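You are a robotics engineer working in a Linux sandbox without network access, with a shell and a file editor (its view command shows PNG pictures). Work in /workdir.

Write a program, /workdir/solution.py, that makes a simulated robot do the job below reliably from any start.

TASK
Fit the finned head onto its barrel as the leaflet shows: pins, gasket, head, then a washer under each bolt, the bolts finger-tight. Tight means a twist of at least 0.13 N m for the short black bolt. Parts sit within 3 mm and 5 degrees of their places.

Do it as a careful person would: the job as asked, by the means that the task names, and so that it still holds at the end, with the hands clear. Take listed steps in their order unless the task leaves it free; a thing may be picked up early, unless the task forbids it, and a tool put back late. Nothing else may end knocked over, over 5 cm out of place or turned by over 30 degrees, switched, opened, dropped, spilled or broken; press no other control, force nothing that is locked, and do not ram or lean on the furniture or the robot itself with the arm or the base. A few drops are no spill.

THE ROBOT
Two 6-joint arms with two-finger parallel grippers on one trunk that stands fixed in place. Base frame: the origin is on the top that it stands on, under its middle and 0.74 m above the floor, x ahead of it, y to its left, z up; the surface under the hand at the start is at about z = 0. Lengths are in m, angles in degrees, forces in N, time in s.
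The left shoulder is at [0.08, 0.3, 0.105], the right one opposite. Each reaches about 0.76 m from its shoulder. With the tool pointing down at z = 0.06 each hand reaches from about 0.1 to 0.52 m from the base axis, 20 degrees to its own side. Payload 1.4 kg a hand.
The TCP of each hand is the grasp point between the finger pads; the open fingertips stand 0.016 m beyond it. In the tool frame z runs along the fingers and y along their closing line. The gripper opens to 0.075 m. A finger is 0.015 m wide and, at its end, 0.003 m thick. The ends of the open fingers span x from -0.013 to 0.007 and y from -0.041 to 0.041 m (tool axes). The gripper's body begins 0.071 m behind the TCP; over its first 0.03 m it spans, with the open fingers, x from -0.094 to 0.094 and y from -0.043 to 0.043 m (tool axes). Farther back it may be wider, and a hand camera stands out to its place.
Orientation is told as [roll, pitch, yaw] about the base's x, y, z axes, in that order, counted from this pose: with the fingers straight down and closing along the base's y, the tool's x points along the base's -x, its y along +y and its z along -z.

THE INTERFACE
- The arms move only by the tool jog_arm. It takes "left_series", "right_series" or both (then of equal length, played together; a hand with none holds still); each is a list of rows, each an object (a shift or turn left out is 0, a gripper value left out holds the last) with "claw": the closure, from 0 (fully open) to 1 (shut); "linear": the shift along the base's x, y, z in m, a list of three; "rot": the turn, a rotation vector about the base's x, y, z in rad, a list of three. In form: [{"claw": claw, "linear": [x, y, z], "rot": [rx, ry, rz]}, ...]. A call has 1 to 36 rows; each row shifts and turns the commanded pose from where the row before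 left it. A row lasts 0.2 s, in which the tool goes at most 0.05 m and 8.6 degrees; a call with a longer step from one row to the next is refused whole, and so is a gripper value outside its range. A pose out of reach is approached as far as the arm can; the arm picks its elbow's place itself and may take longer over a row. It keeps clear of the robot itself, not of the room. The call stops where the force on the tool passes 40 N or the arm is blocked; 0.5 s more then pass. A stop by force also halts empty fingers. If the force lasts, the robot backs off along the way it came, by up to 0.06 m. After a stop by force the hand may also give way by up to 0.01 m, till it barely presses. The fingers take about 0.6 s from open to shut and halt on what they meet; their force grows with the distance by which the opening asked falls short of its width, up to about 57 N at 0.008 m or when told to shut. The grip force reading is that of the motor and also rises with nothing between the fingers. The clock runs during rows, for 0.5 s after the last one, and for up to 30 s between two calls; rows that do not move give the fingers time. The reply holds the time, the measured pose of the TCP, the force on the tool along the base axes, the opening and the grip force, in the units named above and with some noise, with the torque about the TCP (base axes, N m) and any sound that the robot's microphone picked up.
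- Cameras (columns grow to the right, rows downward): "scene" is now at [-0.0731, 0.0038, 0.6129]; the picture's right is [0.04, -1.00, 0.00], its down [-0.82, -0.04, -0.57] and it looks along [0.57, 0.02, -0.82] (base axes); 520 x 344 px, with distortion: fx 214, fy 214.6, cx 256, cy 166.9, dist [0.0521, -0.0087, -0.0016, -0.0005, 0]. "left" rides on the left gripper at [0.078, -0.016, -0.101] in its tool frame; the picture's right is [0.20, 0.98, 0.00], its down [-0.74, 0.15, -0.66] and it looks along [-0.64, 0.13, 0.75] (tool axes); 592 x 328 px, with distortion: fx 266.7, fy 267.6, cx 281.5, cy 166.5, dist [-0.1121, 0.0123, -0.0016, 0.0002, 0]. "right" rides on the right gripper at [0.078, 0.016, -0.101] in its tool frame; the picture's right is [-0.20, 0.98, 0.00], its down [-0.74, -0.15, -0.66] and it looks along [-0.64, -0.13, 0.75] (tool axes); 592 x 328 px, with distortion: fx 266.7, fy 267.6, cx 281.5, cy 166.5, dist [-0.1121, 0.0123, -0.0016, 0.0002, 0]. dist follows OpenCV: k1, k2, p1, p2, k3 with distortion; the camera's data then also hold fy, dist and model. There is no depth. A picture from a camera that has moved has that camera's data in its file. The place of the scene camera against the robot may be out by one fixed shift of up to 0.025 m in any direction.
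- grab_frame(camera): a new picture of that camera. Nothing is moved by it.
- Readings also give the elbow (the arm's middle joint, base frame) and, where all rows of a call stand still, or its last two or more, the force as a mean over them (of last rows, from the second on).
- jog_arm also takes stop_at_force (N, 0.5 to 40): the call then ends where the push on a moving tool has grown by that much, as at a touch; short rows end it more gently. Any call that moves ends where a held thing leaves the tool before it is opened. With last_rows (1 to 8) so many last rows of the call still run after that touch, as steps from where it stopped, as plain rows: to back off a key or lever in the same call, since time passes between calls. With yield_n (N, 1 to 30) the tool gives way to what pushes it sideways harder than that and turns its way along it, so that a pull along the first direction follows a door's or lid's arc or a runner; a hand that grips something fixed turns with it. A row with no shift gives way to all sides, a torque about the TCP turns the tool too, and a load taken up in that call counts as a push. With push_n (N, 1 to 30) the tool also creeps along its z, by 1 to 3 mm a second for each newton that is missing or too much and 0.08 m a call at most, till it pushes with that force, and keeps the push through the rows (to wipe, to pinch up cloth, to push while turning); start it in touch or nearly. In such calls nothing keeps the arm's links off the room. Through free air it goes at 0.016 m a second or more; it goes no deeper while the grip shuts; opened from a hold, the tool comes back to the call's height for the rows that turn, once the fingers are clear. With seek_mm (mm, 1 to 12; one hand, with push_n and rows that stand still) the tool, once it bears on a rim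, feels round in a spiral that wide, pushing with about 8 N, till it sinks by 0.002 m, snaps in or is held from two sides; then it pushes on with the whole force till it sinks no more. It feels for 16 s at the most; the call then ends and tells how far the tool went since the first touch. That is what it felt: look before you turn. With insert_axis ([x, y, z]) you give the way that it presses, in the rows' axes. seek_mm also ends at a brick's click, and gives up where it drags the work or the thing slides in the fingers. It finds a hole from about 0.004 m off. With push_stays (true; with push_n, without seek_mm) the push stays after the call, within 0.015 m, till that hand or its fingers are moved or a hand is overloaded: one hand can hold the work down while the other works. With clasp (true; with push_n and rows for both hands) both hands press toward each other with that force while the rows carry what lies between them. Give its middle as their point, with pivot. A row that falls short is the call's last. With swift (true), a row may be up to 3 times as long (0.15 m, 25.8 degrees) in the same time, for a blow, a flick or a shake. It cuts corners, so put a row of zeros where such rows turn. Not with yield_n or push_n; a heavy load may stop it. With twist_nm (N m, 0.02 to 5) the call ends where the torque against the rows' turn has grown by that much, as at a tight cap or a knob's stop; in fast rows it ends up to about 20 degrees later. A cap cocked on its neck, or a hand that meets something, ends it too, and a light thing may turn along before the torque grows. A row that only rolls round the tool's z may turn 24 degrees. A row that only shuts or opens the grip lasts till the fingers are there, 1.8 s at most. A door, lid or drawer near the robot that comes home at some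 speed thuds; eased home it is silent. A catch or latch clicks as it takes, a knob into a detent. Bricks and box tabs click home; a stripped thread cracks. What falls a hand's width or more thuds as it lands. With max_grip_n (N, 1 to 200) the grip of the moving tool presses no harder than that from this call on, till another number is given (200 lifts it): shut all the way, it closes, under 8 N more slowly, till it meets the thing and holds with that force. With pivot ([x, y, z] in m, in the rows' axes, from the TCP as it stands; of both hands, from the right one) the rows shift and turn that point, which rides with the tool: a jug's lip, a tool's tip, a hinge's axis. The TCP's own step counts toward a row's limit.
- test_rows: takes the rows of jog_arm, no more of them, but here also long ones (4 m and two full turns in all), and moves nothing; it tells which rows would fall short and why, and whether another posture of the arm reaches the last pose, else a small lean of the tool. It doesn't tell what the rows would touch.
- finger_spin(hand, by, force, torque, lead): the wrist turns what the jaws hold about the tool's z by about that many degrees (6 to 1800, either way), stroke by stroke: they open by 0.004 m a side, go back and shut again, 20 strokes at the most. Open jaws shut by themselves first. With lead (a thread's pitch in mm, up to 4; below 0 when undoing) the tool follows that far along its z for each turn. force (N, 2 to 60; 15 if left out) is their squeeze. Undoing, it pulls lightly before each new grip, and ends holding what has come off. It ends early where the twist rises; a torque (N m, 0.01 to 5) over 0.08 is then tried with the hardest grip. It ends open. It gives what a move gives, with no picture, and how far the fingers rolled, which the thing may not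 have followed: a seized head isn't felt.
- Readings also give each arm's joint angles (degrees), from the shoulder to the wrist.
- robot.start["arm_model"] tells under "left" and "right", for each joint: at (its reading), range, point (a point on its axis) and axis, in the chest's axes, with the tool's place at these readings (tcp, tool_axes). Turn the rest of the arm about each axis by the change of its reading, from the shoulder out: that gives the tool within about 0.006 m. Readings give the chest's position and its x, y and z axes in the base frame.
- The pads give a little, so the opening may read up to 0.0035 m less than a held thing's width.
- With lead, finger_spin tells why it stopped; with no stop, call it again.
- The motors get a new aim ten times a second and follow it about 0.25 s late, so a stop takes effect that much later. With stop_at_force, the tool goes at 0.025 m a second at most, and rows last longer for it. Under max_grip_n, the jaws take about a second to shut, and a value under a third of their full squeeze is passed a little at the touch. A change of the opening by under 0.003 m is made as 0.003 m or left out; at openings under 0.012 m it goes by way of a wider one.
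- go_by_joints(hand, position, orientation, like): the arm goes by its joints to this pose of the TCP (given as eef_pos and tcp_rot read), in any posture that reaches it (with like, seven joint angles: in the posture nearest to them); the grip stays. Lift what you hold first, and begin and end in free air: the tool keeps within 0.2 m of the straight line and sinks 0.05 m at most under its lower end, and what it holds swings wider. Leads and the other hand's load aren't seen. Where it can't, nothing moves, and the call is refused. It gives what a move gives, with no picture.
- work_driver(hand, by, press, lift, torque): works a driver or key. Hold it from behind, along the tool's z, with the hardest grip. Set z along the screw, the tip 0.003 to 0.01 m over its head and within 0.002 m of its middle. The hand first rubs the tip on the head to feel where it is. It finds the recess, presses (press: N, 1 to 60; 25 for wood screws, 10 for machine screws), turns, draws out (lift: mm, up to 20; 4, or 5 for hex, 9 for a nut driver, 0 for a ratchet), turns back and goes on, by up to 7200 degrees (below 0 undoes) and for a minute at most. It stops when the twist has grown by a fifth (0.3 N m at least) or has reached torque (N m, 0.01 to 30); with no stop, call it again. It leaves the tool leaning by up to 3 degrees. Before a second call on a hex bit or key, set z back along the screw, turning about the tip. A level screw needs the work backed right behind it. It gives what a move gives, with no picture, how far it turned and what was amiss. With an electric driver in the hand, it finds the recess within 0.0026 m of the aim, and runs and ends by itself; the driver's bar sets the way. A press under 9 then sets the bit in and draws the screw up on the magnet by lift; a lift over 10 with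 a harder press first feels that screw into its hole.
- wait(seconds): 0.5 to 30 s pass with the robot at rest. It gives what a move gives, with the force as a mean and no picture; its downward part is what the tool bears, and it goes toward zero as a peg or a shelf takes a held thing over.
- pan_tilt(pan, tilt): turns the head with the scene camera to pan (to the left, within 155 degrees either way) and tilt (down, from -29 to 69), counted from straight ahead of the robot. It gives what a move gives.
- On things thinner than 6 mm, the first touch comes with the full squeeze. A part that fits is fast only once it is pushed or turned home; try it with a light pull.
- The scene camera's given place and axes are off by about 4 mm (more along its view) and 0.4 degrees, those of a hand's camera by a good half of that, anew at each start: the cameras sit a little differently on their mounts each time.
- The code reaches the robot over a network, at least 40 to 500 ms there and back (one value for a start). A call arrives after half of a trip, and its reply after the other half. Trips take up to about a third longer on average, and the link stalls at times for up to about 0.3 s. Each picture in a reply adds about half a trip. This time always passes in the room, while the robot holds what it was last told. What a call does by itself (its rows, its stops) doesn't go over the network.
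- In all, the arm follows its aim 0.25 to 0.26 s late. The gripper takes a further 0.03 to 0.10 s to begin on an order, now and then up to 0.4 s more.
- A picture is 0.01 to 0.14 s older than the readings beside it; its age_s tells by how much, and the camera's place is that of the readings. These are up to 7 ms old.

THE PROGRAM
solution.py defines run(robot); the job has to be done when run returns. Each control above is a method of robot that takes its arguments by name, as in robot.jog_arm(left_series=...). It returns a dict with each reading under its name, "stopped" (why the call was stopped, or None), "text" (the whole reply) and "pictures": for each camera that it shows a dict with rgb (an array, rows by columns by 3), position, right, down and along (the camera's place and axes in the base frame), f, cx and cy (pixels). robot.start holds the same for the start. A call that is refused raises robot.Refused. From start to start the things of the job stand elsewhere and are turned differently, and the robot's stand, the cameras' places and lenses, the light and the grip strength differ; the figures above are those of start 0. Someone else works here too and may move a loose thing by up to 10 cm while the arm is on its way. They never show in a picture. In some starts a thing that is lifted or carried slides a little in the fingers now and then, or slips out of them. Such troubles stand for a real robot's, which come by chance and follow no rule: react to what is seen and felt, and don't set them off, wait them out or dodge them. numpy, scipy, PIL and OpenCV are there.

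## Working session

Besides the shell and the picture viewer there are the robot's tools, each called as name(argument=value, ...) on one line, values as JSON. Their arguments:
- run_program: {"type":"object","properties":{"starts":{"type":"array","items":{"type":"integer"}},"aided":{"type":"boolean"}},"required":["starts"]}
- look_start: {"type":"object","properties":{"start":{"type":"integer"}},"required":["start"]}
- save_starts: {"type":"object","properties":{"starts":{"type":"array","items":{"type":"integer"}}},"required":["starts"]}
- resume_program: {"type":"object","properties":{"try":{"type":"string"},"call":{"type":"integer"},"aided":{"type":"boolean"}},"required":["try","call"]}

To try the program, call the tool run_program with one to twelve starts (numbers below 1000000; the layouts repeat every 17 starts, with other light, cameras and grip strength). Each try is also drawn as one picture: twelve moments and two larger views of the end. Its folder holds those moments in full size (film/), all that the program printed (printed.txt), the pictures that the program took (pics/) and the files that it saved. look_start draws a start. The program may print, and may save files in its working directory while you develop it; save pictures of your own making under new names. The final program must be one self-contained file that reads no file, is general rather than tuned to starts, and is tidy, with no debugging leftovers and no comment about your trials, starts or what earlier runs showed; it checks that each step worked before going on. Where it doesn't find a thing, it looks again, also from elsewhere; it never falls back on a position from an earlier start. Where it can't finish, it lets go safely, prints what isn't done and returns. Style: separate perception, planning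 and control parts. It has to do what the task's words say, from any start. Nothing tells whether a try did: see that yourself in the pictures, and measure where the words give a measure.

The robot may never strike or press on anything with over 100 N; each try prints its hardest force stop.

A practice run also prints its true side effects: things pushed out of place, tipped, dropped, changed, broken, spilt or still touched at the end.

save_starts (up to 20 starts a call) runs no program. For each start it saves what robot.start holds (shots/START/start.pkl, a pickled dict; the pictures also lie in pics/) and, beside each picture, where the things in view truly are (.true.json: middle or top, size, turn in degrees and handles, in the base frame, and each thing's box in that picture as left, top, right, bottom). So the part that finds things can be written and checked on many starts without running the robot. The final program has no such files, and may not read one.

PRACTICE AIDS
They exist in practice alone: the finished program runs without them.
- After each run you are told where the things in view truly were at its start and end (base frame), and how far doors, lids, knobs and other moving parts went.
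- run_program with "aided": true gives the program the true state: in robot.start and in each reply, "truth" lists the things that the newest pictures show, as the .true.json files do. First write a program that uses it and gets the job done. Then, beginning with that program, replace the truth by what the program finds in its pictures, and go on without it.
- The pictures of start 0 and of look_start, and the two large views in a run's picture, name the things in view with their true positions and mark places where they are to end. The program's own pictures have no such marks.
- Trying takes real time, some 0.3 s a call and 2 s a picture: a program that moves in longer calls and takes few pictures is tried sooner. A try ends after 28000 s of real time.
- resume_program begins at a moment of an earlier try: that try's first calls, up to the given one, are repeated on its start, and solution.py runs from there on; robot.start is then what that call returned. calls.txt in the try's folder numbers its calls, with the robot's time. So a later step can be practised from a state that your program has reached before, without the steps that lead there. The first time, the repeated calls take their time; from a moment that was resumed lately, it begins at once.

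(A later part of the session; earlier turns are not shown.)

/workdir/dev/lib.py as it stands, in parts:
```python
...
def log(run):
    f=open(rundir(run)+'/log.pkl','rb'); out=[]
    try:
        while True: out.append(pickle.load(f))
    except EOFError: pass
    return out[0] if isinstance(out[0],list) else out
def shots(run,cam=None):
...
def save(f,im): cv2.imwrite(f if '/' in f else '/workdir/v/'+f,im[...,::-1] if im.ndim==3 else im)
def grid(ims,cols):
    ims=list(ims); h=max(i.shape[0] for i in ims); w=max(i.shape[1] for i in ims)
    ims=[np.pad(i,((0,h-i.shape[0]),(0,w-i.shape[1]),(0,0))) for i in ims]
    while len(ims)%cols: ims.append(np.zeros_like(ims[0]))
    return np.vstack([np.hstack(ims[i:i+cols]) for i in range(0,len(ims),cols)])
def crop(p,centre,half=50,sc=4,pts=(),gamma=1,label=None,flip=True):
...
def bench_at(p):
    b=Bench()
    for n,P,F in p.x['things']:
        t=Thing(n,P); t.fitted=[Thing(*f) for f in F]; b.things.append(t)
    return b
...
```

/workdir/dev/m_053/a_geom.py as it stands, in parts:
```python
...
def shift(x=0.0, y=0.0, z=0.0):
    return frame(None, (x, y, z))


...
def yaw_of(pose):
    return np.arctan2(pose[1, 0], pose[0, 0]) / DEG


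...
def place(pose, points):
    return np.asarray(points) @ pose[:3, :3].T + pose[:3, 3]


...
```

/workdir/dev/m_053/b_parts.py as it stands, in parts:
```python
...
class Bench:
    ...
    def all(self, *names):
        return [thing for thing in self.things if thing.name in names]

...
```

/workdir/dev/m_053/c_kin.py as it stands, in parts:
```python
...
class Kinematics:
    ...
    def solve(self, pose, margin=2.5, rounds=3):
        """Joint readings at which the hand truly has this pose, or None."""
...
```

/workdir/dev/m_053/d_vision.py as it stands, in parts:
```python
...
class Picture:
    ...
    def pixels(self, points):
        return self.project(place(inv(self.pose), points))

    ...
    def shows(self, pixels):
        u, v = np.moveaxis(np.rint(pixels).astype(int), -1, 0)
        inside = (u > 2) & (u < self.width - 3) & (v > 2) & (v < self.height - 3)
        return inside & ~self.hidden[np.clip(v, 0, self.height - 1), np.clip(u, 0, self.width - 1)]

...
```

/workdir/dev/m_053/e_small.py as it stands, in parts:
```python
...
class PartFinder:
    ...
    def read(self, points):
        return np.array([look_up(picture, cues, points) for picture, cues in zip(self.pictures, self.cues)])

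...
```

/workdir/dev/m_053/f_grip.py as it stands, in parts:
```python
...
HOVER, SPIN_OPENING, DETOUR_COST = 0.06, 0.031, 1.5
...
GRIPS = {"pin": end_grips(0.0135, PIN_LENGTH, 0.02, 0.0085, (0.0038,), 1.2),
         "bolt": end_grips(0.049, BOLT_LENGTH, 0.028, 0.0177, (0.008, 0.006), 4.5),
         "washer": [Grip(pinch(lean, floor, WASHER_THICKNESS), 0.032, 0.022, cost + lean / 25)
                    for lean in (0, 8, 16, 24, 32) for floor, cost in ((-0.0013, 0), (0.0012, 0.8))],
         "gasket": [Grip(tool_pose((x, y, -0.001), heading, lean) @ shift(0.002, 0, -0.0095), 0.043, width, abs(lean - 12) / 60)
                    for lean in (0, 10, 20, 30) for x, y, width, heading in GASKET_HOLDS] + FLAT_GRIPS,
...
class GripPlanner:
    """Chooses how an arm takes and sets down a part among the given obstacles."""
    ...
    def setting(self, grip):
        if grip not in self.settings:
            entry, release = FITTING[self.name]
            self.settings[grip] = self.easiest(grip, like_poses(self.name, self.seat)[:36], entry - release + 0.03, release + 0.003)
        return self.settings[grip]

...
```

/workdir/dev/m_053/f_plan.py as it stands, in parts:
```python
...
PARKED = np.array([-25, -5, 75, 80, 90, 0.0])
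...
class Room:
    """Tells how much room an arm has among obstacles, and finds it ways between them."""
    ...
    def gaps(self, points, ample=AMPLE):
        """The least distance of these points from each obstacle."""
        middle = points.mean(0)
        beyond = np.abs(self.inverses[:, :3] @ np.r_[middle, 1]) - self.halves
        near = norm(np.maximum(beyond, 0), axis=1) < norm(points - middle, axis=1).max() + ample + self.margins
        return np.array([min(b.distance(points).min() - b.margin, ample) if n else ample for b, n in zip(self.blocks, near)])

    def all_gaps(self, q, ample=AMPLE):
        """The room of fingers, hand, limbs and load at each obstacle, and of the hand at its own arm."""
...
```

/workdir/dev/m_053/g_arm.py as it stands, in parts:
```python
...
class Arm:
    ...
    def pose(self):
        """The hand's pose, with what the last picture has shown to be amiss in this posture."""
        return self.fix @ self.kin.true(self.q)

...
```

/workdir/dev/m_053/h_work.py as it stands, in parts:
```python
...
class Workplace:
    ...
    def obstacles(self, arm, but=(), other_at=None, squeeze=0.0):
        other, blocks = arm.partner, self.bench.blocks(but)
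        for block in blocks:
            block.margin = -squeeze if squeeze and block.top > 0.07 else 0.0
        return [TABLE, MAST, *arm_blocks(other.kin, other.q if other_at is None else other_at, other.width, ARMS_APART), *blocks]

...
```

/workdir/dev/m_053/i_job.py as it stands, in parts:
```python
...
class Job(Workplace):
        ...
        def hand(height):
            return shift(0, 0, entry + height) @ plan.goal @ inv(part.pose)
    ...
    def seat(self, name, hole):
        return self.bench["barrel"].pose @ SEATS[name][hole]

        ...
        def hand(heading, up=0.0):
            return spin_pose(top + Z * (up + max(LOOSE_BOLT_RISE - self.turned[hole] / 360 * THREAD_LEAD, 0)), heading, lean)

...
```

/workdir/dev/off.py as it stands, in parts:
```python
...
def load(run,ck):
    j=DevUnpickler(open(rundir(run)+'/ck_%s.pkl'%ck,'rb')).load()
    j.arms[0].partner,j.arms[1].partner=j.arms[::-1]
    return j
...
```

run_program(starts=[160,155,161,162,163,164,165,166,167,168,169,171], aided=true)

```text
start 160: the program ran to its end; ended at 855 s after 437 calls; force stops 0; side effects: none; picture: runs/054_start160/film.png
truly, at the start (base frame, m): finned cylinder barrel middle [0.277, 0.073, 0.045], turned 18.0 degrees; locating pin middle [0.185, 0.234, 0.02], turned 34.0 degrees; locating pin middle [0.328, 0.415, 0.012], turned -12.0 degrees; copper head gasket middle [0.269, 0.339, 0.023], turned -90.0 degrees; finned cylinder head middle [0.187, -0.126, 0.036], turned 117.0 degrees; thick washer middle [0.213, -0.247, 0.018], turned -90.0 degrees; thick washer middle [0.213, -0.297, 0.018], turned -90.0 degrees; thick washer middle [0.273, -0.247, 0.018], turned -90.0 degrees; thick washer middle [0.273, -0.297,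 0.018], turned -90.0 degrees; short black bolt middle [0.308, -0.094, 0.016], turned 76.0 degrees; short black bolt middle [0.404, -0.102, 0.008], turned 161.0 degrees; short black bolt middle [0.343, -0.216, 0.037], turned -90.0 degrees; short black bolt middle [0.264, -0.346, 0.008], turned -44.0 degrees; gasket board middle [0.268, 0.304, 0.011], turned -90.0 degrees; bolt board middle [0.268, -0.191, 0.019], turned -90.0 degrees; leaflet middle [0.521, 0.027, 0.133], turned -87.0 degrees
truly, at the end (base frame, m): finned cylinder barrel middle [0.277, 0.073, 0.045], turned 18.0 degrees; copper head gasket middle [0.281, 0.063, 0.091], turned 18.0 degrees; finned cylinder head middle [0.277, 0.073, 0.12], turned 18.0 degrees; thick washer middle [0.323, 0.053, 0.126], turned 9.0 degrees; thick washer middle [0.252, 0.028, 0.126], turned 5.0 degrees; thick washer middle [0.303, 0.118, 0.126], turned 12.0 degrees; thick washer middle [0.231, 0.094, 0.126], turned -3.0 degrees; short black bolt middle [0.251, 0.029, 0.118], turned 97.0 degrees; short black bolt middle [0.324, 0.053, 0.118], turned -161.0 degrees; short black bolt middle [0.302, 0.117, 0.118], turned -15.0 degrees; short black bolt middle [0.23, 0.094, 0.118], turned -132.0 degrees; gasket board middle [0.268, 0.304, 0.011], turned -90.0 degrees; bolt board middle [0.268, -0.191, 0.019], turned -90.0 degrees; white wiping cloth middle [0.204, -0.623, 0.018], its own corners [[0.245, -0.707, 0.001], [0.168, -0.67, 0.001], [0.157, -0.623, 0.001], [0.24, -0.493, 0.001]], 30% lying open

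start 155: the program ran to its end; ended at 952 s after 456 calls; force stops 0; side effects: none; picture: runs/054_start155/film.png
truly, at the start (base frame, m): finned cylinder barrel middle [0.347, 0.069, 0.045], turned -68.0 degrees; locating pin middle [0.412, 0.352, 0.02], turned -3.0 degrees; locating pin middle [0.342, 0.435, 0.012], turned -156.0 degrees; copper head gasket middle [0.319, 0.339, 0.023], turned -90.0 degrees; finned cylinder head middle [0.258, -0.133, 0.036], turned 36.0 degrees; thick washer middle [0.263, -0.247, 0.018], turned -90.0 degrees; thick washer middle [0.263, -0.297, 0.018], turned -90.0 degrees; thick washer middle [0.323, -0.247, 0.018], turned -90.0 degrees; thick washer middle [0.323, -0.297, 0.018], turned -90.0 degrees; short black bolt middle [0.363, -0.205, 0.016], turned 120.0 degrees; short black bolt middle [0.355, -0.115, 0.016], turned -179.0 degrees; short black bolt middle [0.392, -0.354, 0.008], turned -113.0 degrees; short black bolt middle [0.37, -0.269, 0.016], turned 36.0 degrees; gasket board middle [0.318, 0.304, 0.011], turned -90.0 degrees; bolt board middle [0.318, -0.191, 0.019], turned -90.0 degrees; leaflet middle [0.58, -0.022, 0.133], turned -90.0 degrees
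truly, at the end (base frame, m): finned cylinder barrel middle [0.347, 0.069, 0.045], turned -68.0 degrees; copper head gasket middle [0.336, 0.065, 0.091], turned -68.0 degrees; finned cylinder head middle [0.347, 0.069, 0.12], turned -68.0 degrees; thick washer middle [0.301, 0.091, 0.126], turned 3.0 degrees; thick washer middle [0.33, 0.021, 0.126], turned -27.0 degrees; thick washer middle [0.392, 0.047, 0.126], turned -60.0 degrees; thick washer middle [0.364, 0.117, 0.126], turned -47.0 degrees; short black bolt middle [0.393, 0.046, 0.118], turned -123.0 degrees; short black bolt middle [0.301, 0.092, 0.118], turned -148.0 degrees; short black bolt middle [0.365, 0.117, 0.118], turned 136.0 degrees; short black bolt middle [0.329, 0.021, 0.118], turned -127.0 degrees; gasket board middle [0.318, 0.304, 0.011], turned -90.0 degrees; white wiping cloth middle [0.254, -0.623, 0.018], its own corners [[0.295, -0.707, 0.001], [0.218, -0.67, 0.001], [0.207, -0.623, 0.001], [0.29, -0.493, 0.001]], 30% lying open; bolt board middle [0.318, -0.19, 0.019], turned -90.0 degrees; orange wiping cloth middle [0.015, -0.596, 0.015], its own corners [[-0.029, -0.717, 0.01], [0.009, -0.639, 0.001], [0.08, -0.493, 0.001], [0.11, -0.615, 0.001]], 32% lying open

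start 161: the program ran to its end; ended at 1439 s after 588 calls; force stops 0; side effects: none; picture: runs/054_start161/film.png
truly, at the start (base frame, m): finned cylinder barrel middle [0.243, 0.057, 0.045], turned 97.0 degrees; locating pin middle [0.35, 0.293, 0.02], turned 136.0 degrees; copper head gasket middle [0.272, 0.341, 0.023], turned -95.0 degrees; finned cylinder head middle [0.223, -0.151, 0.036], turned -162.0 degrees; thick washer middle [0.213, -0.247, 0.018], turned -90.0 degrees; thick washer middle [0.213, -0.297, 0.018], turned -90.0 degrees; thick washer middle [0.273, -0.247, 0.018], turned -90.0 degrees; thick washer middle [0.273, -0.297, 0.018], turned -90.0 degrees; short black bolt middle [0.343, -0.116, 0.037], turned -90.0 degrees; short black bolt middle [0.343, -0.166, 0.037], turned -90.0 degrees; short black bolt middle [0.249, -0.343, 0.013], turned -104.0 degrees; short black bolt middle [0.341, -0.31, 0.016], turned -179.0 degrees; gasket board middle [0.268, 0.306, 0.011], turned -95.0 degrees; bolt board middle [0.268, -0.191, 0.019], turned -90.0 degrees; leaflet middle [0.533, 0.106, 0.133], turned -91.0 degrees; white wiping cloth middle [0.204, -0.623, 0.018], its own corners [[0.245, -0.707, 0.001], [0.168, -0.67, 0.001], [0.157, -0.623, 0.001], [0.24, -0.493, 0.001]], 30% lying open
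truly, at the end (base frame, m): finned cylinder barrel middle [0.243, 0.057, 0.045], turned 97.0 degrees; copper head gasket middle [0.254, 0.059, 0.091], turned 97.0 degrees; finned cylinder head middle [0.244, 0.058, 0.12], turned 97.0 degrees; thick washer middle [0.282, 0.024, 0.126], turned -13.0 degrees; thick washer middle [0.272, 0.099, 0.126], turned 4.0 degrees; thick washer middle [0.215, 0.015, 0.126], turned -46.0 degrees; thick washer middle [0.205, 0.091, 0.126], turned -35.0 degrees; short black bolt middle [0.282, 0.023, 0.118], turned -62.0 degrees; short black bolt middle [0.205, 0.09, 0.118], turned 108.0 degrees; short black bolt middle [0.272, 0.099, 0.118], turned 56.0 degrees; short black bolt middle [0.214, 0.015, 0.118], turned -102.0 degrees; gasket board middle [0.268, 0.306, 0.011], turned -95.0 degrees; white wiping cloth middle [0.204, -0.623, 0.018], its own corners [[0.245, -0.707, 0.001], [0.168, -0.67, 0.001], [0.157, -0.623, 0.001], [0.24, -0.493, 0.001]], 30% lying open; bolt board middle [0.268, -0.192, 0.019], turned -90.0 degrees; leaflet middle [0.533, 0.106, 0.133], turned -91.0 degrees

start 162: the program ran to its end; ended at 1085 s after 489 calls; force stops 0; side effects: none; picture: runs/054_start162/film.png
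truly, at the start (base frame, m): finned cylinder barrel middle [0.289, 0.075, 0.045], turned 112.0 degrees; locating pin middle [0.347, 0.345, 0.02], turned 155.0 degrees; copper head gasket middle [0.26, 0.382, 0.023], turned -89.0 degrees; finned cylinder head middle [0.248, -0.136, 0.036], turned -90.0 degrees; thick washer middle [0.213, -0.247, 0.018], turned -90.0 degrees; thick washer middle [0.213, -0.297, 0.018], turned -90.0 degrees; thick washer middle [0.273, -0.247, 0.018], turned -90.0 degrees; thick washer middle [0.273, -0.297, 0.018], turned -90.0 degrees; short black bolt middle [0.343, -0.116, 0.037], turned -90.0 degrees; short black bolt middle [0.34, -0.34, 0.008], turned -117.0 degrees; short black bolt middle [0.343, -0.216, 0.037], turned -90.0 degrees; short black bolt middle [0.322, -0.297, 0.016], turned -141.0 degrees; gasket board middle [0.259, 0.347, 0.011], turned -89.0 degrees; bolt board middle [0.268, -0.191, 0.019], turned -90.0 degrees; leaflet middle [0.511, 0.012, 0.133], turned -87.0 degrees; white wiping cloth middle [0.204, -0.623, 0.018], its own corners [[0.245, -0.707, 0.001], [0.168, -0.67, 0.001], [0.157, -0.623, 0.001], [0.24, -0.493, 0.001]], 30% lying open
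truly, at the end (base frame, m): finned cylinder barrel middle [0.289, 0.075, 0.045], turned 112.0 degrees; copper head gasket middle [0.299, 0.08, 0.091], turned 112.0 degrees; finned cylinder head middle [0.289, 0.075, 0.12], turned 112.0 degrees; thick washer middle [0.272, 0.026, 0.126], turned -7.0 degrees; thick washer middle [0.244, 0.096, 0.126], turned -66.0 degrees; thick washer middle [0.307, 0.124, 0.126], turned -74.0 degrees; thick washer middle [0.335, 0.052, 0.126], turned -152.0 degrees; short black bolt middle [0.343, -0.116, 0.037], turned -90.0 degrees; short black bolt middle [0.34, -0.34, 0.008], turned -117.0 degrees; short black bolt middle [0.343, -0.216, 0.037], turned -90.0 degrees; short black bolt middle [0.322, -0.297, 0.016], turned -141.0 degrees; gasket board middle [0.259, 0.347, 0.011], turned -89.0 degrees; white wiping cloth middle [0.204, -0.623, 0.018], its own corners [[0.245, -0.707, 0.001], [0.168, -0.67, 0.001], [0.157, -0.623, 0.001], [0.24, -0.493, 0.001]], 30% lying open; bolt board middle [0.268, -0.191, 0.019], turned -90.0 degrees

start 163: the program ran to its end; ended at 937 s after 433 calls; force stops 0; side effects: none; picture: runs/054_start163/film.png
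truly, at the start (base frame, m): finned cylinder barrel middle [0.308, 0.069, 0.045], turned -90.0 degrees; locating pin middle [0.269, 0.257, 0.02], turned 30.0 degrees; locating pin middle [0.253, 0.279, 0.02], turned -128.0 degrees; copper head gasket middle [0.317, 0.382, 0.023], turned -80.0 degrees; finned cylinder head middle [0.231, -0.118, 0.036], turned -66.0 degrees; thick washer middle [0.263, -0.244, 0.018], turned -88.0 degrees; thick washer middle [0.264, -0.294, 0.018], turned -88.0 degrees; thick washer middle [0.322, -0.242, 0.018], turned -88.0 degrees; thick washer middle [0.324, -0.292, 0.018], turned -88.0 degrees; short black bolt middle [0.387, -0.32, 0.013], turned -144.0 degrees; short black bolt middle [0.39, -0.159, 0.037], turned -88.0 degrees; short black bolt middle [0.33, -0.141, 0.016], turned 160.0 degrees; short black bolt middle [0.28, -0.347, 0.008], turned -68.0 degrees; gasket board middle [0.322, 0.348, 0.011], turned -80.0 degrees; bolt board middle [0.316, -0.187, 0.019], turned -88.0 degrees; leaflet middle [0.542, -0.002, 0.133], turned -89.0 degrees
truly, at the end (base frame, m): finned cylinder barrel middle [0.308, 0.069, 0.045], turned -90.0 degrees; locating pin middle [0.3, 0.112, 0.09], turned 2.0 degrees; locating pin middle [0.3, 0.026, 0.09], turned 10.0 degrees; copper head gasket middle [0.297, 0.069, 0.091], turned -90.0 degrees; finned cylinder head middle [0.298, -0.113, 0.036], turned 118.0 degrees; thick washer middle [0.263, -0.244, 0.018], turned -88.0 degrees; thick washer middle [0.264, -0.294, 0.018], turned -88.0 degrees; thick washer middle [0.323, -0.242, 0.018], turned -88.0 degrees; thick washer middle [0.324, -0.292, 0.018], turned -88.0 degrees; short black bolt middle [0.387, -0.32, 0.013],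 turned -144.0 degrees; short black bolt middle [0.39, -0.159, 0.037], turned -88.0 degrees; short black bolt middle [0.28, -0.347, 0.008], turned -68.0 degrees; gasket board middle [0.322, 0.348, 0.011], turned -80.0 degrees; white wiping cloth middle [0.254, -0.623, 0.018], its own corners [[0.295, -0.707, 0.001], [0.218, -0.67, 0.001], [0.207, -0.623, 0.001], [0.29, -0.493, 0.001]], 30% lying open; bolt board middle [0.316, -0.187, 0.019], turned -88.0 degrees; orange wiping cloth middle [0.015, -0.596, 0.015], its own corners [[-0.029, -0.717, 0.01], [0.009, -0.639, 0.001], [0.08, -0.493, 0.001], [0.11, -0.615, 0.001]], 32% lying open

start 164: the program ran to its end; ended at 844 s after 362 calls; force stops 0; side effects: none; picture: runs/054_start164/film.png
truly, at the start (base frame, m): finned cylinder barrel middle [0.293, 0.021, 0.045], turned 158.0 degrees; locating pin middle [0.274, 0.367, 0.012], turned 4.0 degrees; locating pin middle [0.381, 0.377, 0.012], turned -3.0 degrees; copper head gasket middle [0.309, 0.279, 0.023], turned -89.0 degrees; finned cylinder head middle [0.232, -0.185, 0.036], turned -114.0 degrees; thick washer middle [0.263, -0.297, 0.018], turned -90.0 degrees; thick washer middle [0.263, -0.347, 0.018], turned -90.0 degrees; thick washer middle [0.323, -0.297, 0.018], turned -90.0 degrees; thick washer middle [0.323, -0.347, 0.018], turned -90.0 degrees; short black bolt middle [0.393, -0.166, 0.037], turned -90.0 degrees; short black bolt middle [0.314, -0.401, 0.008], turned -4.0 degrees; short black bolt middle [0.337, -0.205, 0.016], turned 7.0 degrees; short black bolt middle [0.395, -0.349, 0.016], turned -169.0 degrees; bolt board middle [0.318, -0.241, 0.019], turned -90.0 degrees; gasket board middle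 [0.308, 0.244, 0.011], turned -89.0 degrees; leaflet middle [0.551, -0.054, 0.133], turned -93.0 degrees
truly, at the end (base frame, m): finned cylinder barrel middle [0.293, 0.021, 0.045], turned 158.0 degrees; copper head gasket middle [0.296, 0.031, 0.091], turned 158.0 degrees; finned cylinder head middle [0.293, 0.021, 0.12], turned 159.0 degrees; thick washer middle [0.245, 0.003, 0.126], turned -111.0 degrees; thick washer middle [0.316, -0.024, 0.126], turned -132.0 degrees; thick washer middle [0.27, 0.066, 0.126], turned 24.0 degrees; thick washer middle [0.342, 0.04, 0.126], turned -54.0 degrees; short black bolt middle [0.393, -0.166, 0.037], turned -90.0 degrees; short black bolt middle [0.314, -0.401, 0.008], turned -4.0 degrees; short black bolt middle [0.337, -0.206, 0.016], turned -34.0 degrees; short black bolt middle [0.395, -0.348, 0.016], turned 155.0 degrees; bolt board middle [0.318, -0.241, 0.019], turned -90.0 degrees; gasket board middle [0.308, 0.244, 0.011], turned -90.0 degrees; white wiping cloth middle [0.254, -0.673, 0.018], its own corners [[0.295, -0.757, 0.001], [0.218, -0.72, 0.001], [0.207, -0.673, 0.001], [0.29, -0.543, 0.001]], 30% lying open

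start 165: the program ran to its end; ended at 1126 s after 405 calls; force stops 0; side effects: none; picture: runs/054_start165/film.png
truly, at the start (base frame, m): finned cylinder barrel middle [0.358, 0.036, 0.045], turned -83.0 degrees; locating pin middle [0.272, 0.261, 0.02], turned 72.0 degrees; locating pin middle [0.449, 0.263, 0.02], turned -91.0 degrees; copper head gasket middle [0.367, 0.292, 0.023], turned -88.0 degrees; finned cylinder head middle [0.301, -0.145, 0.036], turned -100.0 degrees; thick washer middle [0.313, -0.297, 0.018], turned -90.0 degrees; thick washer middle [0.313, -0.347, 0.018], turned -90.0 degrees; thick washer middle [0.373, -0.297, 0.018], turned -90.0 degrees; thick washer middle [0.373, -0.347, 0.018], turned -90.0 degrees; short black bolt middle [0.41, -0.2, 0.016], turned -56.0 degrees; short black bolt middle [0.447, -0.458, 0.008], turned 153.0 degrees; short black bolt middle [0.323, -0.243, 0.016], turned 154.0 degrees; short black bolt middle [0.35, -0.385, 0.012], turned -97.0 degrees; gasket board middle [0.367, 0.257, 0.011], turned -88.0 degrees; bolt board middle [0.368, -0.241, 0.019], turned -90.0 degrees; leaflet middle [0.597, 0.001, 0.133], turned -91.0 degrees
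truly, at the end (base frame, m): finned cylinder barrel middle [0.358, 0.036, 0.045], turned -83.0 degrees; locating pin middle [0.356, -0.008, 0.09], turned 37.0 degrees; locating pin middle [0.345, 0.078, 0.09], turned -123.0 degrees; copper head gasket middle [0.348, 0.035, 0.091], turned -83.0 degrees; finned cylinder head middle [0.328, -0.086, 0.065], turned -93.0 degrees; thick washer middle [0.313, -0.297, 0.018], turned -90.0 degrees; thick washer middle [0.313, -0.347, 0.018], turned -90.0 degrees; thick washer middle [0.373, -0.297, 0.018], turned -90.0 degrees; thick washer middle [0.373, -0.347, 0.018], turned -90.0 degrees; short black bolt middle [0.41, -0.2, 0.016], turned -56.0 degrees; short black bolt middle [0.447, -0.458, 0.008], turned 153.0 degrees; short black bolt middle [0.323, -0.243, 0.016], turned 154.0 degrees; short black bolt middle [0.35, -0.385, 0.012], turned -96.0 degrees; gasket board middle [0.367, 0.257, 0.011], turned -88.0 degrees; bolt board middle [0.368, -0.241, 0.019], turned -90.0 degrees; white wiping cloth middle [0.304, -0.673, 0.018], its own corners [[0.345, -0.757, 0.001], [0.268, -0.72, 0.001], [0.257, -0.673, 0.001], [0.34, -0.543, 0.001]], 30% lying open

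start 166: the program ran to its end; ended at 1489 s after 597 calls; force stops 0; side effects: none; picture: runs/054_start166/film.png
truly, at the start (base frame, m): finned cylinder barrel middle [0.318, 0.015, 0.045], turned 3.0 degrees; locating pin middle [0.298, 0.217, 0.02], turned 74.0 degrees; locating pin middle [0.445, 0.209, 0.02], turned 65.0 degrees; copper head gasket middle [0.365, 0.309, 0.023], turned -82.0 degrees; finned cylinder head middle [0.274, -0.164, 0.036], turned -133.0 degrees; thick washer middle [0.313, -0.297, 0.018], turned -90.0 degrees; thick washer middle [0.313, -0.347, 0.018], turned -90.0 degrees; thick washer middle [0.373, -0.297, 0.018], turned -90.0 degrees; thick washer middle [0.373, -0.347, 0.018], turned -90.0 degrees; short black bolt middle [0.422, -0.131, 0.016], turned -86.0 degrees; short black bolt middle [0.391, -0.217, 0.016], turned 145.0 degrees; short black bolt middle [0.466, -0.132, 0.014], turned 7.0 degrees; short black bolt middle [0.423, -0.33, 0.016], turned 43.0 degrees; gasket board middle [0.369, 0.275, 0.011], turned -82.0 degrees; bolt board middle [0.368, -0.241, 0.019], turned -90.0 degrees; leaflet middle [0.617, 0.036, 0.133], turned -90.0 degrees
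truly, at the end (base frame, m): finned cylinder barrel middle [0.318, 0.015, 0.045], turned 3.0 degrees; copper head gasket middle [0.318, 0.004, 0.091], turned 3.0 degrees; finned cylinder head middle [0.318, 0.015, 0.12], turned 3.0 degrees; thick washer middle [0.357, -0.018, 0.126], turned -33.0 degrees; thick washer middle [0.282, -0.021, 0.126], turned -25.0 degrees; thick washer middle [0.355, 0.051, 0.126], turned -25.0 degrees; thick washer middle [0.279, 0.047, 0.126], turned -27.0 degrees; short black bolt middle [0.282, -0.021, 0.118], turned -107.0 degrees; short black bolt middle [0.354, 0.051, 0.118], turned 122.0 degrees; short black bolt middle [0.278, 0.047, 0.118], turned -113.0 degrees; short black bolt middle [0.358, -0.017, 0.118], turned 24.0 degrees; gasket board middle [0.369, 0.275, 0.011], turned -82.0 degrees; bolt board middle [0.368, -0.241, 0.019], turned -90.0 degrees; white wiping cloth middle [0.304, -0.673, 0.018], its own corners [[0.345, -0.757, 0.001], [0.268, -0.72, 0.001], [0.257, -0.673, 0.001], [0.34, -0.543, 0.001]], 30% lying open; orange wiping cloth middle [0.065, -0.646, 0.015], its own corners [[0.021, -0.767, 0.01], [0.059, -0.689, 0.001], [0.13, -0.543, 0.001], [0.16, -0.665, 0.001]], 32% lying open

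start 167: the program ran to its end; ended at 1445 s after 522 calls; force stops 0; side effects: hj washer3 on the floor; picture: runs/054_start167/film.png
truly, at the start (base frame, m): finned cylinder barrel middle [0.406, 0.087, 0.045], turned -91.0 degrees; locating pin middle [0.337, 0.283, 0.02], turned -155.0 degrees; locating pin middle [0.307, 0.246, 0.02], turned -25.0 degrees; copper head gasket middle [0.348, 0.37, 0.023], turned -78.0 degrees; finned cylinder head middle [0.35, -0.154, 0.036], turned 164.0 degrees; thick washer middle [0.313, -0.247, 0.018], turned -90.0 degrees; thick washer middle [0.313, -0.297, 0.018], turned -90.0 degrees; thick washer middle [0.373, -0.247, 0.018], turned -90.0 degrees; thick washer middle [0.373, -0.297, 0.018], turned -90.0 degrees; short black bolt middle [0.443, -0.116, 0.037], turned -90.0 degrees; short black bolt middle [0.452, -0.079, 0.016], turned 144.0 degrees; short black bolt middle [0.443, -0.216, 0.037], turned -90.0 degrees; short black bolt middle [0.457, -0.326, 0.013], turned -47.0 degrees; gasket board middle [0.354, 0.335, 0.011], turned -78.0 degrees; bolt board middle [0.368, -0.191, 0.019], turned -90.0 degrees; leaflet middle [0.624, 0.081, 0.133], turned -90.0 degrees
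truly, at the end (base frame, m): finned cylinder barrel middle [0.406, 0.087, 0.045], turned -91.0 degrees; copper head gasket middle [0.395, 0.087, 0.091], turned -91.0 degrees; finned cylinder head middle [0.405, 0.087, 0.12], turned -91.0 degrees; thick washer middle [0.313, -0.247, 0.018], turned -90.0 degrees; thick washer middle [0.313, -0.297, 0.018], turned -90.0 degrees; thick washer middle [0.373, -0.247, 0.018], turned -90.0 degrees; short black bolt middle [0.443, -0.116, 0.037], turned -90.0 degrees; short black bolt middle [0.453, -0.078, 0.016], turned 95.0 degrees; short black bolt middle [0.443, -0.216, 0.037], turned -90.0 degrees; short black bolt middle [0.457, -0.326, 0.013], turned -49.0 degrees; gasket board middle [0.354, 0.335, 0.011], turned -78.0 degrees; white wiping cloth middle [0.304, -0.623, 0.018], its own corners [[0.345, -0.707, 0.001], [0.268, -0.67, 0.001], [0.257, -0.623, 0.001], [0.34, -0.493, 0.001]], 30% lying open; bolt board middle [0.368, -0.191, 0.019], turned -90.0 degrees; orange wiping cloth middle [0.065, -0.596, 0.015], its own corners [[0.021, -0.717, 0.01], [0.059, -0.639, 0.001], [0.13, -0.493, 0.001], [0.16, -0.615, 0.001]], 32% lying open

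start 168: the program ran to its end; ended at 973 s after 379 calls; force stops 0; side effects: none; picture: runs/054_start168/film.png
truly, at the start (base frame, m): finned cylinder barrel middle [0.333, -0.034, 0.045], turned -74.0 degrees; locating pin middle [0.309, 0.157, 0.02], turned 109.0 degrees; locating pin middle [0.249, 0.13, 0.02], turned -28.0 degrees; copper head gasket middle [0.305, 0.237, 0.023], turned -87.0 degrees; finned cylinder head middle [0.231, -0.237, 0.036], turned -54.0 degrees; thick washer middle [0.263, -0.347, 0.018], turned -90.0 degrees; thick washer middle [0.263, -0.397, 0.018], turned -90.0 degrees; thick washer middle [0.323, -0.347, 0.018], turned -90.0 degrees; thick washer middle [0.323, -0.397, 0.018], turned -90.0 degrees; short black bolt middle [0.393, -0.216, 0.037], turned -90.0 degrees; short black bolt middle [0.347, -0.213, 0.016], turned -99.0 degrees; short black bolt middle [0.341, -0.294, 0.016], turned -176.0 degrees; short black bolt middle [0.328, -0.249, 0.016], turned 104.0 degrees; bolt board middle [0.318, -0.291, 0.019], turned -90.0 degrees; gasket board middle [0.306, 0.202, 0.011], turned -87.0 degrees; leaflet middle [0.568, -0.066, 0.133], turned -92.0 degrees
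truly, at the end (base frame, m): finned cylinder barrel middle [0.333, -0.034, 0.045], turned -74.0 degrees; locating pin middle [0.314, 0.006, 0.09], turned 127.0 degrees; locating pin middle [0.337, -0.077, 0.09], turned -53.0 degrees; copper head gasket middle [0.337, 0.059, 0.048], turned -87.0 degrees; finned cylinder head middle [0.231, -0.237, 0.036], turned -54.0 degrees; thick washer middle [0.263, -0.347, 0.018], turned -90.0 degrees; thick washer middle [0.263, -0.397, 0.018], turned -90.0 degrees; thick washer middle [0.323, -0.347, 0.018], turned -90.0 degrees; thick washer middle [0.323, -0.397, 0.018], turned -90.0 degrees; short black bolt middle [0.393, -0.216, 0.037], turned -90.0 degrees; short black bolt middle [0.347, -0.213, 0.016], turned -99.0 degrees; short black bolt middle [0.341, -0.294, 0.016], turned -176.0 degrees; short black bolt middle [0.328, -0.249, 0.016], turned 104.0 degrees; bolt board middle [0.318, -0.291, 0.019], turned -90.0 degrees; gasket board middle [0.306, 0.202, 0.011], turned -87.0 degrees; white wiping cloth middle [0.254, -0.723, 0.018], its own corners [[0.295, -0.807, 0.001], [0.218, -0.77, 0.001], [0.207, -0.723, 0.001], [0.29, -0.593, 0.001]], 30% lying open

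start 169: the program ran to its end; ended at 1333 s after 604 calls; force stops 0; side effects: none; picture: runs/054_start169/film.png
truly, at the start (base frame, m): finned cylinder barrel middle [0.325, 0.096, 0.045], turned 88.0 degrees; locating pin middle [0.373, 0.444, 0.012], turned -118.0 degrees; locating pin middle [0.3, 0.25, 0.02], turned 89.0 degrees; copper head gasket middle [0.369, 0.339, 0.023], turned -90.0 degrees; finned cylinder head middle [0.293, -0.094, 0.036], turned -38.0 degrees; thick washer middle [0.311, -0.239, 0.018], turned -93.0 degrees; thick washer middle [0.308, -0.289, 0.018], turned -93.0 degrees; thick washer middle [0.371, -0.242, 0.018], turned -93.0 degrees; thick washer middle [0.368, -0.292, 0.018], turned -93.0 degrees; short black bolt middle [0.447, -0.115, 0.037], turned -93.0 degrees; short black bolt middle [0.345, -0.344, 0.008], turned -104.0 degrees; short black bolt middle [0.442, -0.215, 0.037], turned -93.0 degrees; short black bolt middle [0.427, -0.307, 0.016], turned -34.0 degrees; gasket board middle [0.368, 0.304, 0.011], turned -90.0 degrees; bolt board middle [0.369, -0.186, 0.019], turned -93.0 degrees; leaflet middle [0.613, 0.057, 0.133], turned -92.0 degrees
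truly, at the end (base frame, m): finned cylinder barrel middle [0.325, 0.096, 0.045], turned 88.0 degrees; copper head gasket middle [0.336, 0.095, 0.091], turned 88.0 degrees; finned cylinder head middle [0.325, 0.095, 0.12], turned 88.0 degrees; thick washer middle [0.357, 0.056, 0.126], turned -58.0 degrees; thick washer middle [0.289, 0.059, 0.126], turned -37.0 degrees; thick washer middle [0.36, 0.132, 0.126], turned -56.0 degrees; thick washer middle [0.293, 0.134, 0.126], turned -32.0 degrees; short black bolt middle [0.36, 0.132, 0.118], turned -121.0 degrees; short black bolt middle [0.292, 0.135, 0.118], turned -93.0 degrees; short black bolt middle [0.357, 0.057, 0.118], turned -11.0 degrees; short black bolt middle [0.289, 0.059, 0.118], turned -112.0 degrees; gasket board middle [0.368, 0.304, 0.011], turned -90.0 degrees; white wiping cloth middle [0.304, -0.623, 0.018], its own corners [[0.345, -0.707, 0.001], [0.268, -0.67, 0.001], [0.257, -0.623, 0.001], [0.34, -0.493, 0.001]], 30% lying open; bolt board middle [0.369, -0.186, 0.019], turned -93.0 degrees; orange wiping cloth middle [0.065, -0.596, 0.015], its own corners [[0.021, -0.717, 0.01], [0.059, -0.639, 0.001], [0.13, -0.493, 0.001], [0.16, -0.615, 0.001]], 32% lying open

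start 171: the program ran to its end; ended at 1334 s after 605 calls; force stops 0; side effects: none; picture: runs/054_start171/film.png
truly, at the start (base frame, m): finned cylinder barrel middle [0.326, -0.023, 0.045], turned 143.0 degrees; locating pin middle [0.404, 0.158, 0.02], turned -146.0 degrees; locating pin middle [0.451, 0.25, 0.02], turned 133.0 degrees; copper head gasket middle [0.36, 0.249, 0.023], turned -92.0 degrees; finned cylinder head middle [0.354, -0.233, 0.036], turned -90.0 degrees; thick washer middle [0.318, -0.344, 0.018], turned -90.0 degrees; thick washer middle [0.318, -0.394, 0.018], turned -90.0 degrees; thick washer middle [0.378, -0.344, 0.018], turned -90.0 degrees; thick washer middle [0.378, -0.394, 0.018], turned -90.0 degrees; short black bolt middle [0.449, -0.213, 0.037], turned -90.0 degrees; short black bolt middle [0.43, -0.455, 0.008], turned 112.0 degrees; short black bolt middle [0.448, -0.313, 0.037], turned -90.0 degrees; short black bolt middle [0.448, -0.363, 0.037], turned -90.0 degrees; bolt board middle [0.373, -0.288, 0.019], turned -90.0 degrees; gasket board middle [0.358, 0.215, 0.011], turned -92.0 degrees; leaflet middle [0.607, -0.017, 0.133], turned -92.0 degrees
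truly, at the end (base frame, m): finned cylinder barrel middle [0.326, -0.023, 0.045], turned 143.0 degrees; copper head gasket middle [0.333, -0.015, 0.091], turned 143.0 degrees; finned cylinder head middle [0.325, -0.023, 0.12], turned 143.0 degrees; thick washer middle [0.316, 0.027, 0.126], turned -27.0 degrees; thick washer middle [0.377, -0.019, 0.126], turned -26.0 degrees; thick washer middle [0.275, -0.027, 0.126], turned -32.0 degrees; thick washer middle [0.335, -0.073, 0.126], turned -33.0 degrees; short black bolt middle [0.377, -0.019, 0.118], turned 135.0 degrees; short black bolt middle [0.336, -0.073, 0.118], turned -58.0 degrees; short black bolt middle [0.316, 0.027, 0.118], turned -134.0 degrees; short black bolt middle [0.275, -0.027, 0.118], turned -167.0 degrees; bolt board middle [0.373, -0.288, 0.019], turned -90.0 degrees; gasket board middle [0.358, 0.214, 0.011], turned -92.0 degrees; white wiping cloth middle [0.304, -0.723, 0.018], its own corners [[0.345, -0.807, 0.001], [0.268, -0.77, 0.001], [0.257, -0.723, 0.001], [0.34, -0.593, 0.001]], 30% lying open
```

```bash
cd /workdir/dev; for s in 160 155 161 162 163 164 165 166 167 168 169 171; do echo "=== $s: $(grep -c 'INJECT drop' ../runs/054_start$s/out.txt) drops: $(grep 'INJECT drop' ../runs/054_start$s/out.txt | awk '{printf "%s ", $6}')"; grep -E "trying again|GAVE|Error" ../runs/054_start$s/out.txt | grep -v INJECTED | sed 's/trying again, because//' | uniq -c | cut -c1-120 | head -8; done
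```

```text
=== 160: 0 drops: 
      1  the hand doesn't get to the bolt
=== 155: 0 drops: 
      1  the fingers didn't close on the bolt as planned
=== 161: 3 drops: bolt bolt bolt 
      2  a bolt isn't where it was
      1  the fingers didn't close on the bolt as planned
      1  no grip reaches the bolt
=== 162: 5 drops: pin gasket head washer washer 
      1  the fingers didn't close on the washer as planned
=== 163: 3 drops: pin gasket head 
      1  the gasket isn't seen in the hand
      9  the head isn't found
      1 [433 936s c117] GAVE UP it went wrong again and again
=== 164: 4 drops: pin head washer washer 
=== 165: 2 drops: pin head 
      8  no grip reaches the head
      1  the head isn't found
      1 [404 1111s c334] GAVE UP it went wrong again and again
=== 166: 3 drops: bolt bolt bolt 
      2  a bolt isn't where it was
=== 167: 4 drops: pin gasket gasket washer 
      1  the hand doesn't get to the pin
      1 [521 1438s c128] GAVE UP a washer is nowhere to be found
=== 168: 3 drops: pin gasket gasket 
      4  the hand doesn't get to the pin
      8  no grip reaches the gasket
      1 [378 966s c200] GAVE UP it went wrong again and again
=== 169: 3 drops: bolt bolt bolt 
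      2  a bolt isn't where it was
=== 171: 3 drops: bolt bolt bolt 
      1  the fingers didn't close on the washer as planned
      1  a bolt isn't where it was
```

```bash
cd /workdir/dev; rm -f ../v/a.png; cat > b6.py <<'E'
from lib import *
import sys
ims=[]
for run,pt,n0 in eval(sys.argv[1]):
    pt=np.array(pt); S=[p for p in shots(run) if p.n>=n0 and p.cam!='scene' and p.shows(p.pixels(pt),) and 30<p.pixels(pt)[1]<300]
    S=sorted(S,key=lambda p:norm(p.pose[:3,3]-pt)); K=[]
    for p in S:
        if all(norm(p.pose[:3,3]-k.pose[:3,3])>.12 for k in K): K.append(p)
    K=(K+S)[:4]
    for p in K:
        h=int(266*.11/norm(p.pose[:3,3]-pt)); ims.append(cv2.resize(crop(p,pt,h,150/h,gamma=.7,label='%s %d %s'%(run[-3:],p.n,p.cam)),(300,300)))
    print([ (o['name'],o['centre'],o['tilt'],o['yaw']) for o in K[0].truth if o['name'] in ('copper head gasket','finned cylinder head')])
save('a.png',grid(ims,4))
E
python3 b6.py "[('054_start168',(.337,.059,.048),290),('054_start163',(.298,-.113,.036),330),('054_start165',(.328,-.086,.065),290)]"; sed -n '/^def find_aslant/,$p' m/e_find.py
```

```text
[('copper head gasket', [0.337, 0.059, 0.048], 54, -87.0), ('finned cylinder head', [0.231, -0.237, 0.036], 0, -54.0)]
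[('copper head gasket', [0.297, 0.069, 0.091], 0, -90.0), ('finned cylinder head', [0.298, -0.113, 0.036], 149, 118.0)]
[('copper head gasket', [0.348, 0.035, 0.091], 0, -83.0), ('finned cylinder head', [0.328, -0.086, 0.065], 41, -93.0)]
def find_aslant(pictures, name):
    """Looks for a plate that may lie aslant, on the table or on the stack; gives its pose or None."""
    (colour, height, least), shape = PAINTS[name], SHAPES[name]
    top = height - LEVELS[name]
    for angles, levels in (((11,), (0.012, DECK_Z + 0.01)), ((25, 39, 53, 67), (0.045,))):
        tilts = [twist(np.r_[0, 0, 0, v]) for angle in angles for v in ring(0, angle * DEG, 3 + angle // 4)] + [np.eye(4)]
        fits = []
        for picture, level in itertools.product(pictures, levels):
            for spot in patches(picture, colour, level + top, 0.5 * least)[:2]:
                poses = [shift(*spot) @ tilt @ upright(0, 0, -top, yaw) for tilt in tilts for yaw in range(0, 180, 9)]
                fits += [track([picture], pose, shape, spread(10, 6)) for pose in search(picture, poses, shape, 32)[:4]]
        fits = [track(pictures, fit.pose, shape, spread(8, 4), (8, 6, 5, 4, 3, 2, 2))
                for fit in sorted(fits, key=lambda fit: -fit.support)[:10]]
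        best = max((fit for fit in fits if paint_share(pictures, name, fit.pose) > 0.5), key=lambda fit: fit.support, default=None)
        best and say('   aslant %.2f %.2f paint %.2f tilt %.1f' % (best.support, best.shown, paint_share(pictures, name, best.pose), angle_between(best.pose[:3, 2], Z)), best.pose[:3, 3] * 1e3, dev_miss(Thing(name, best.pose)))  # DEV
        if best and best.support > 0.48:
            return best.pose
    return None


# What marks a thing's front: the mix of log colours that is high on the mark, by how much,
# spots on the mark, plain spots beside it, and the way that they face.
FRONTS = {"barrel": ((-0.33, -0.33, -0.33), 0.6, box_corners((-0.044, -0.042, 0.042, 0.044), (-0.007, -0.009), [0]),
                     box_corners((-0.033, 0.033), (-0.016, -0.008, 0), [0]), Z),
          "gasket": ((1, 0, -1), 0.6, box_corners((-0.008, 0, 0.008), (-0.06, -0.066), [0]),
                     box_corners((-0.046, -0.04, 0.04, 0.046), (-0.062, -0.068), [0]), Z),
          "head": ((0.5, 0.5, -1), 0.36, box_corners(np.linspace(-0.015, 0.015, 7), [-0.052], (0.005, 0.009)),
                   box_corners((-0.034, -0.027, 0.027, 0.034), [-0.052], (0.005, 0.009)), -Y)}


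def front_view(lens, camera, pose, name, blocks):
    """How well a camera would see the mark of a thing's front at a pose, from 0 to 1."""
    _, _, mark, plain, facing = FRONTS[name]
    shares = [view_of(lens, camera, place(pose, spots), blocks).mean() for spots in (mark, plain)]
    square = unit(camera[:3, 3] - place(pose, mark.mean(0))) @ pose[:3, :3] @ facing
    return np.clip((square - 0.2) / 0.25, 0, 1) * np.clip(2 * shares[0] - 0.8, 0, 1) * (shares[1] > 0.4)


def front_evidence(picture, thing, blocks):
    """Above zero where a picture shows the thing's front to be where it is taken to be, else below."""
    mix, contrast, *spots, _ = FRONTS[thing.name]
    evidence = 0.0
    for sign, pose in ((1, thing.pose), (-1, thing.pose @ turn(2, 180))):
        view = front_view(picture, picture.pose, pose, thing.name, blocks)
        if view > 0:
            shown = [p[view_of(picture, picture.pose, p, blocks)] for p in (place(pose, s) for s in spots)]
            mark, plain = (np.median(np.log(picture.sample(picture.pixels(p))[0].clip(0) + 8) @ mix) for p in shown)
            evidence += sign * view * np.clip((mark - plain) / contrast * 2.5 - 1.25, -1, 1)
    return evidence
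```

View /workdir/v/a.png

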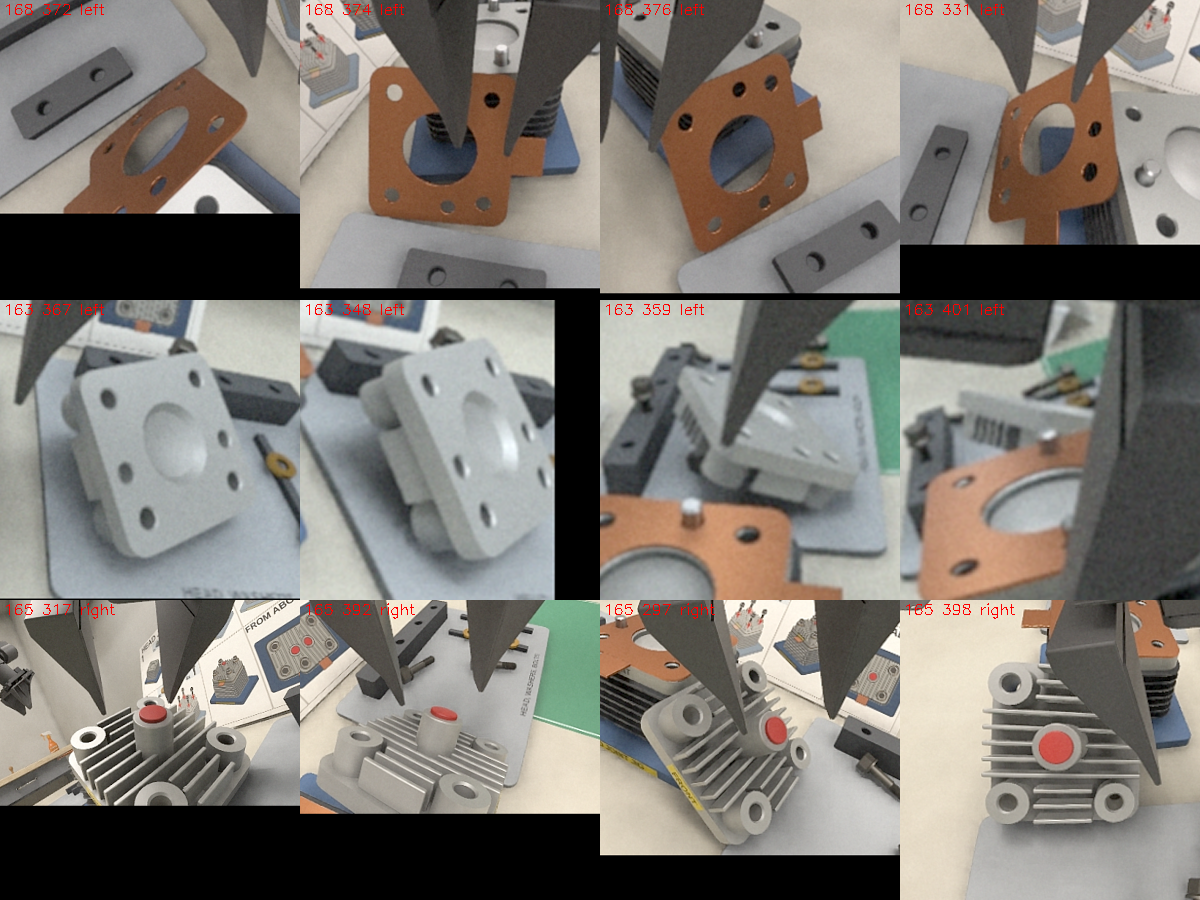

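```bash
cd /workdir/dev; grep -hE "aslant" ../runs/054_start16{8,5}/out.txt | cut -c1-150 | awk 'NR%3==0'; cat > p9.py <<'E'
exec(open('off.py').read())
import sys,collections
def setup(run,ck,name):
    j=load(run,ck)
    L=[l for l in log(run)[1:] if any(t[0]==name and abs(t[1][2,2])<.95 for t in l[3].get('things',[]))]
    x=L[len(L)//2][3]
    class P: pass
    p=P(); p.x=x; j.bench=bench_at(p); return j,j.bench[name]
def why(room,pose,lift):
    f=np.minimum(*[room.gaps(place(shift(0,0,up)@pose,room.fingers),0.005) for up in (0,0.008)])
    if f.min()<-.0012: return 'fingers%d'%f.argmin()
    q,a=room.kin.solve(pose,4,1),room.kin.solve(shift(0,0,lift)@pose,3,1)
    if q is None: return 'ik'
    if a is None: return 'ik above'
    r=room.all_gaps(q,.02)[len(room.blocks):]
    if r.min()<.004: return 'rest%d/%d'%(r.argmin()//len(room.blocks),r.argmin()%len(room.blocks))
    return 'ok'
if __name__=='__main__':
  for run,ck,name in (('054_start168','s2','gasket'),('054_start165','s3','head')):
    j,part=setup(run,ck,name); print(run,part.pose[:3,3],'normal',part.pose[:3,2],'yaw',yaw_of(part.pose),'barrel',yaw_of(j.bench['barrel'].pose))
    for arm in j.arms:
        pl=GripPlanner(arm,name,j.seat(name,0),j.obstacles(arm,[part],PARKED)); C=collections.Counter()
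        for g in GRIPS[name]:
            room=Room(arm.kin,pl.blocks,g.opening); hand=part.pose@g.open_pose
            ang=hand[2,2]<-.45 and abs(hand[2,1])<.37 or name=='gasket' and hand[2,2]<-.3
            C[(bool(ang),why(room,hand,HOVER),bool(pl.setting(g)[0]<20))]+=1
        print(' ',arm.side,dict(C))
E
OMP_NUM_THREADS=1 python3 p9.py; sed -n '/^LOWER/,+2p' m/c_kin.py; sed -n '/^def tool_pose/,+4p' m/*.py
```

```text
[305 733s c131]    aslant 0.70 0.87 paint 1.00 tilt 53.7 [344.7   63.74  49.58] {vs true [21.2  3.   1.7] tilt 54}
[321 784s c144]    aslant 0.29 0.37 paint 0.62 tilt 13.1 [378.5  -28.24  24.87] {vs true [ 48.9 -98.6 -22.2] tilt 54}
[329 810s c155]    aslant 0.67 0.76 paint 1.00 tilt 53.0 [344.84  62.15  49.4 ] {vs true [22.7  2.4  1.5] tilt 54}
[345 866s c168]    aslant 0.27 0.62 paint 0.69 tilt 21.5 [339.53  43.71  37.55] {vs true [ 16.2 -16.6  -8. ] tilt 54}
[353 895s c184]    aslant 0.68 0.74 paint 1.00 tilt 53.6 [344.39  62.54  49.84] {vs true [22.5  3.1  1.9] tilt 54}
[220 456s c63]    aslant 0.28 0.65 paint 0.70 tilt 64.3 [340.23 -50.01  72.88] {vs true [ 1.1  6.9 20. ] tilt 41}
[238 538s c100]    aslant 0.77 0.61 paint 0.98 tilt 40.4 [338.71 -64.49  43.93] {vs true [ 1.5 -0.7  0.2] tilt 41}
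[282 696s c157]    aslant 0.32 0.73 paint 0.97 tilt 48.7 [325.45 -57.08  60.51] {vs true [-9.2  3.9 13.8] tilt 41}
[324 835s c206]    aslant 0.43 0.62 paint 0.85 tilt 28.1 [338.36 -65.6   33.99] {vs true [ 0.8  3.5 -6.5] tilt 41}
[355 929s c251]    aslant 0.76 0.81 paint 0.98 tilt 40.9 [338.45 -64.28  44.77] {vs true [ 0.9 -0.4  0.7] tilt 41}
[398 1084s c323]    aslant 0.29 0.75 paint 0.55 tilt 63.9 [344.03 -55.33  71.  ] {vs true [ 4.4  2.2 18.1] tilt 41}
054_start168 [0.34 0.06 0.05] normal [-0.17  0.78  0.6 ] yaw 92.74030246775051 barrel -74.89551821975041
  left {(True, 'fingers0', False): 8, (True, 'ik', False): 8, (True, 'ok', True): 2, (True, 'rest0/21', False): 2, (True, 'ik', True): 8, (True, 'ok', False): 7, (True, 'rest0/0', False): 2, (False, 'rest0/0', False): 3, (True, 'fingers20', False): 8}
  right {(True, 'fingers0', False): 5, (True, 'ik', False): 21, (True, 'fingers0', True): 3, (True, 'ik', True): 8, (False, 'ik', True): 3, (True, 'fingers20', False): 5, (True, 'fingers20', True): 3}
054_start165 [ 0.34 -0.06  0.04] normal [-0.03 -0.65  0.76] yaw 87.39960765211335 barrel -82.48292420374177
  left {(True, 'ik', False): 29, (False, 'ik', False): 46, (True, 'ik', True): 3, (False, 'ik', True): 18}
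  right {(True, 'ok', False): 21, (False, 'ok', False): 31, (False, 'ik', False): 21, (True, 'ik', False): 5, (False, 'rest0/40', False): 1, (False, 'rest0/42', False): 1, (True, 'rest0/42', False): 1, (False, 'ik', True): 7, (True, 'ik', True): 5, (False, 'rest0/22', False): 3}
LOWER = np.array([-148, -88, 2, -88, 2, -118.0])
UPPER = np.array([173, 118, 175, 88, 178, 118.0])
UPPER_ARM, FOREARM, WRIST = (0, 0, 0.264), (-0.06, 0, 0.245), (0, 0, -0.0743)
def tool_pose(point, heading, tilt):
    """Hand at a point, its fingers tilted from straight down towards a heading."""
    return upright(*point, heading) @ turn(1, -tilt) @ FINGERS_DOWN
```

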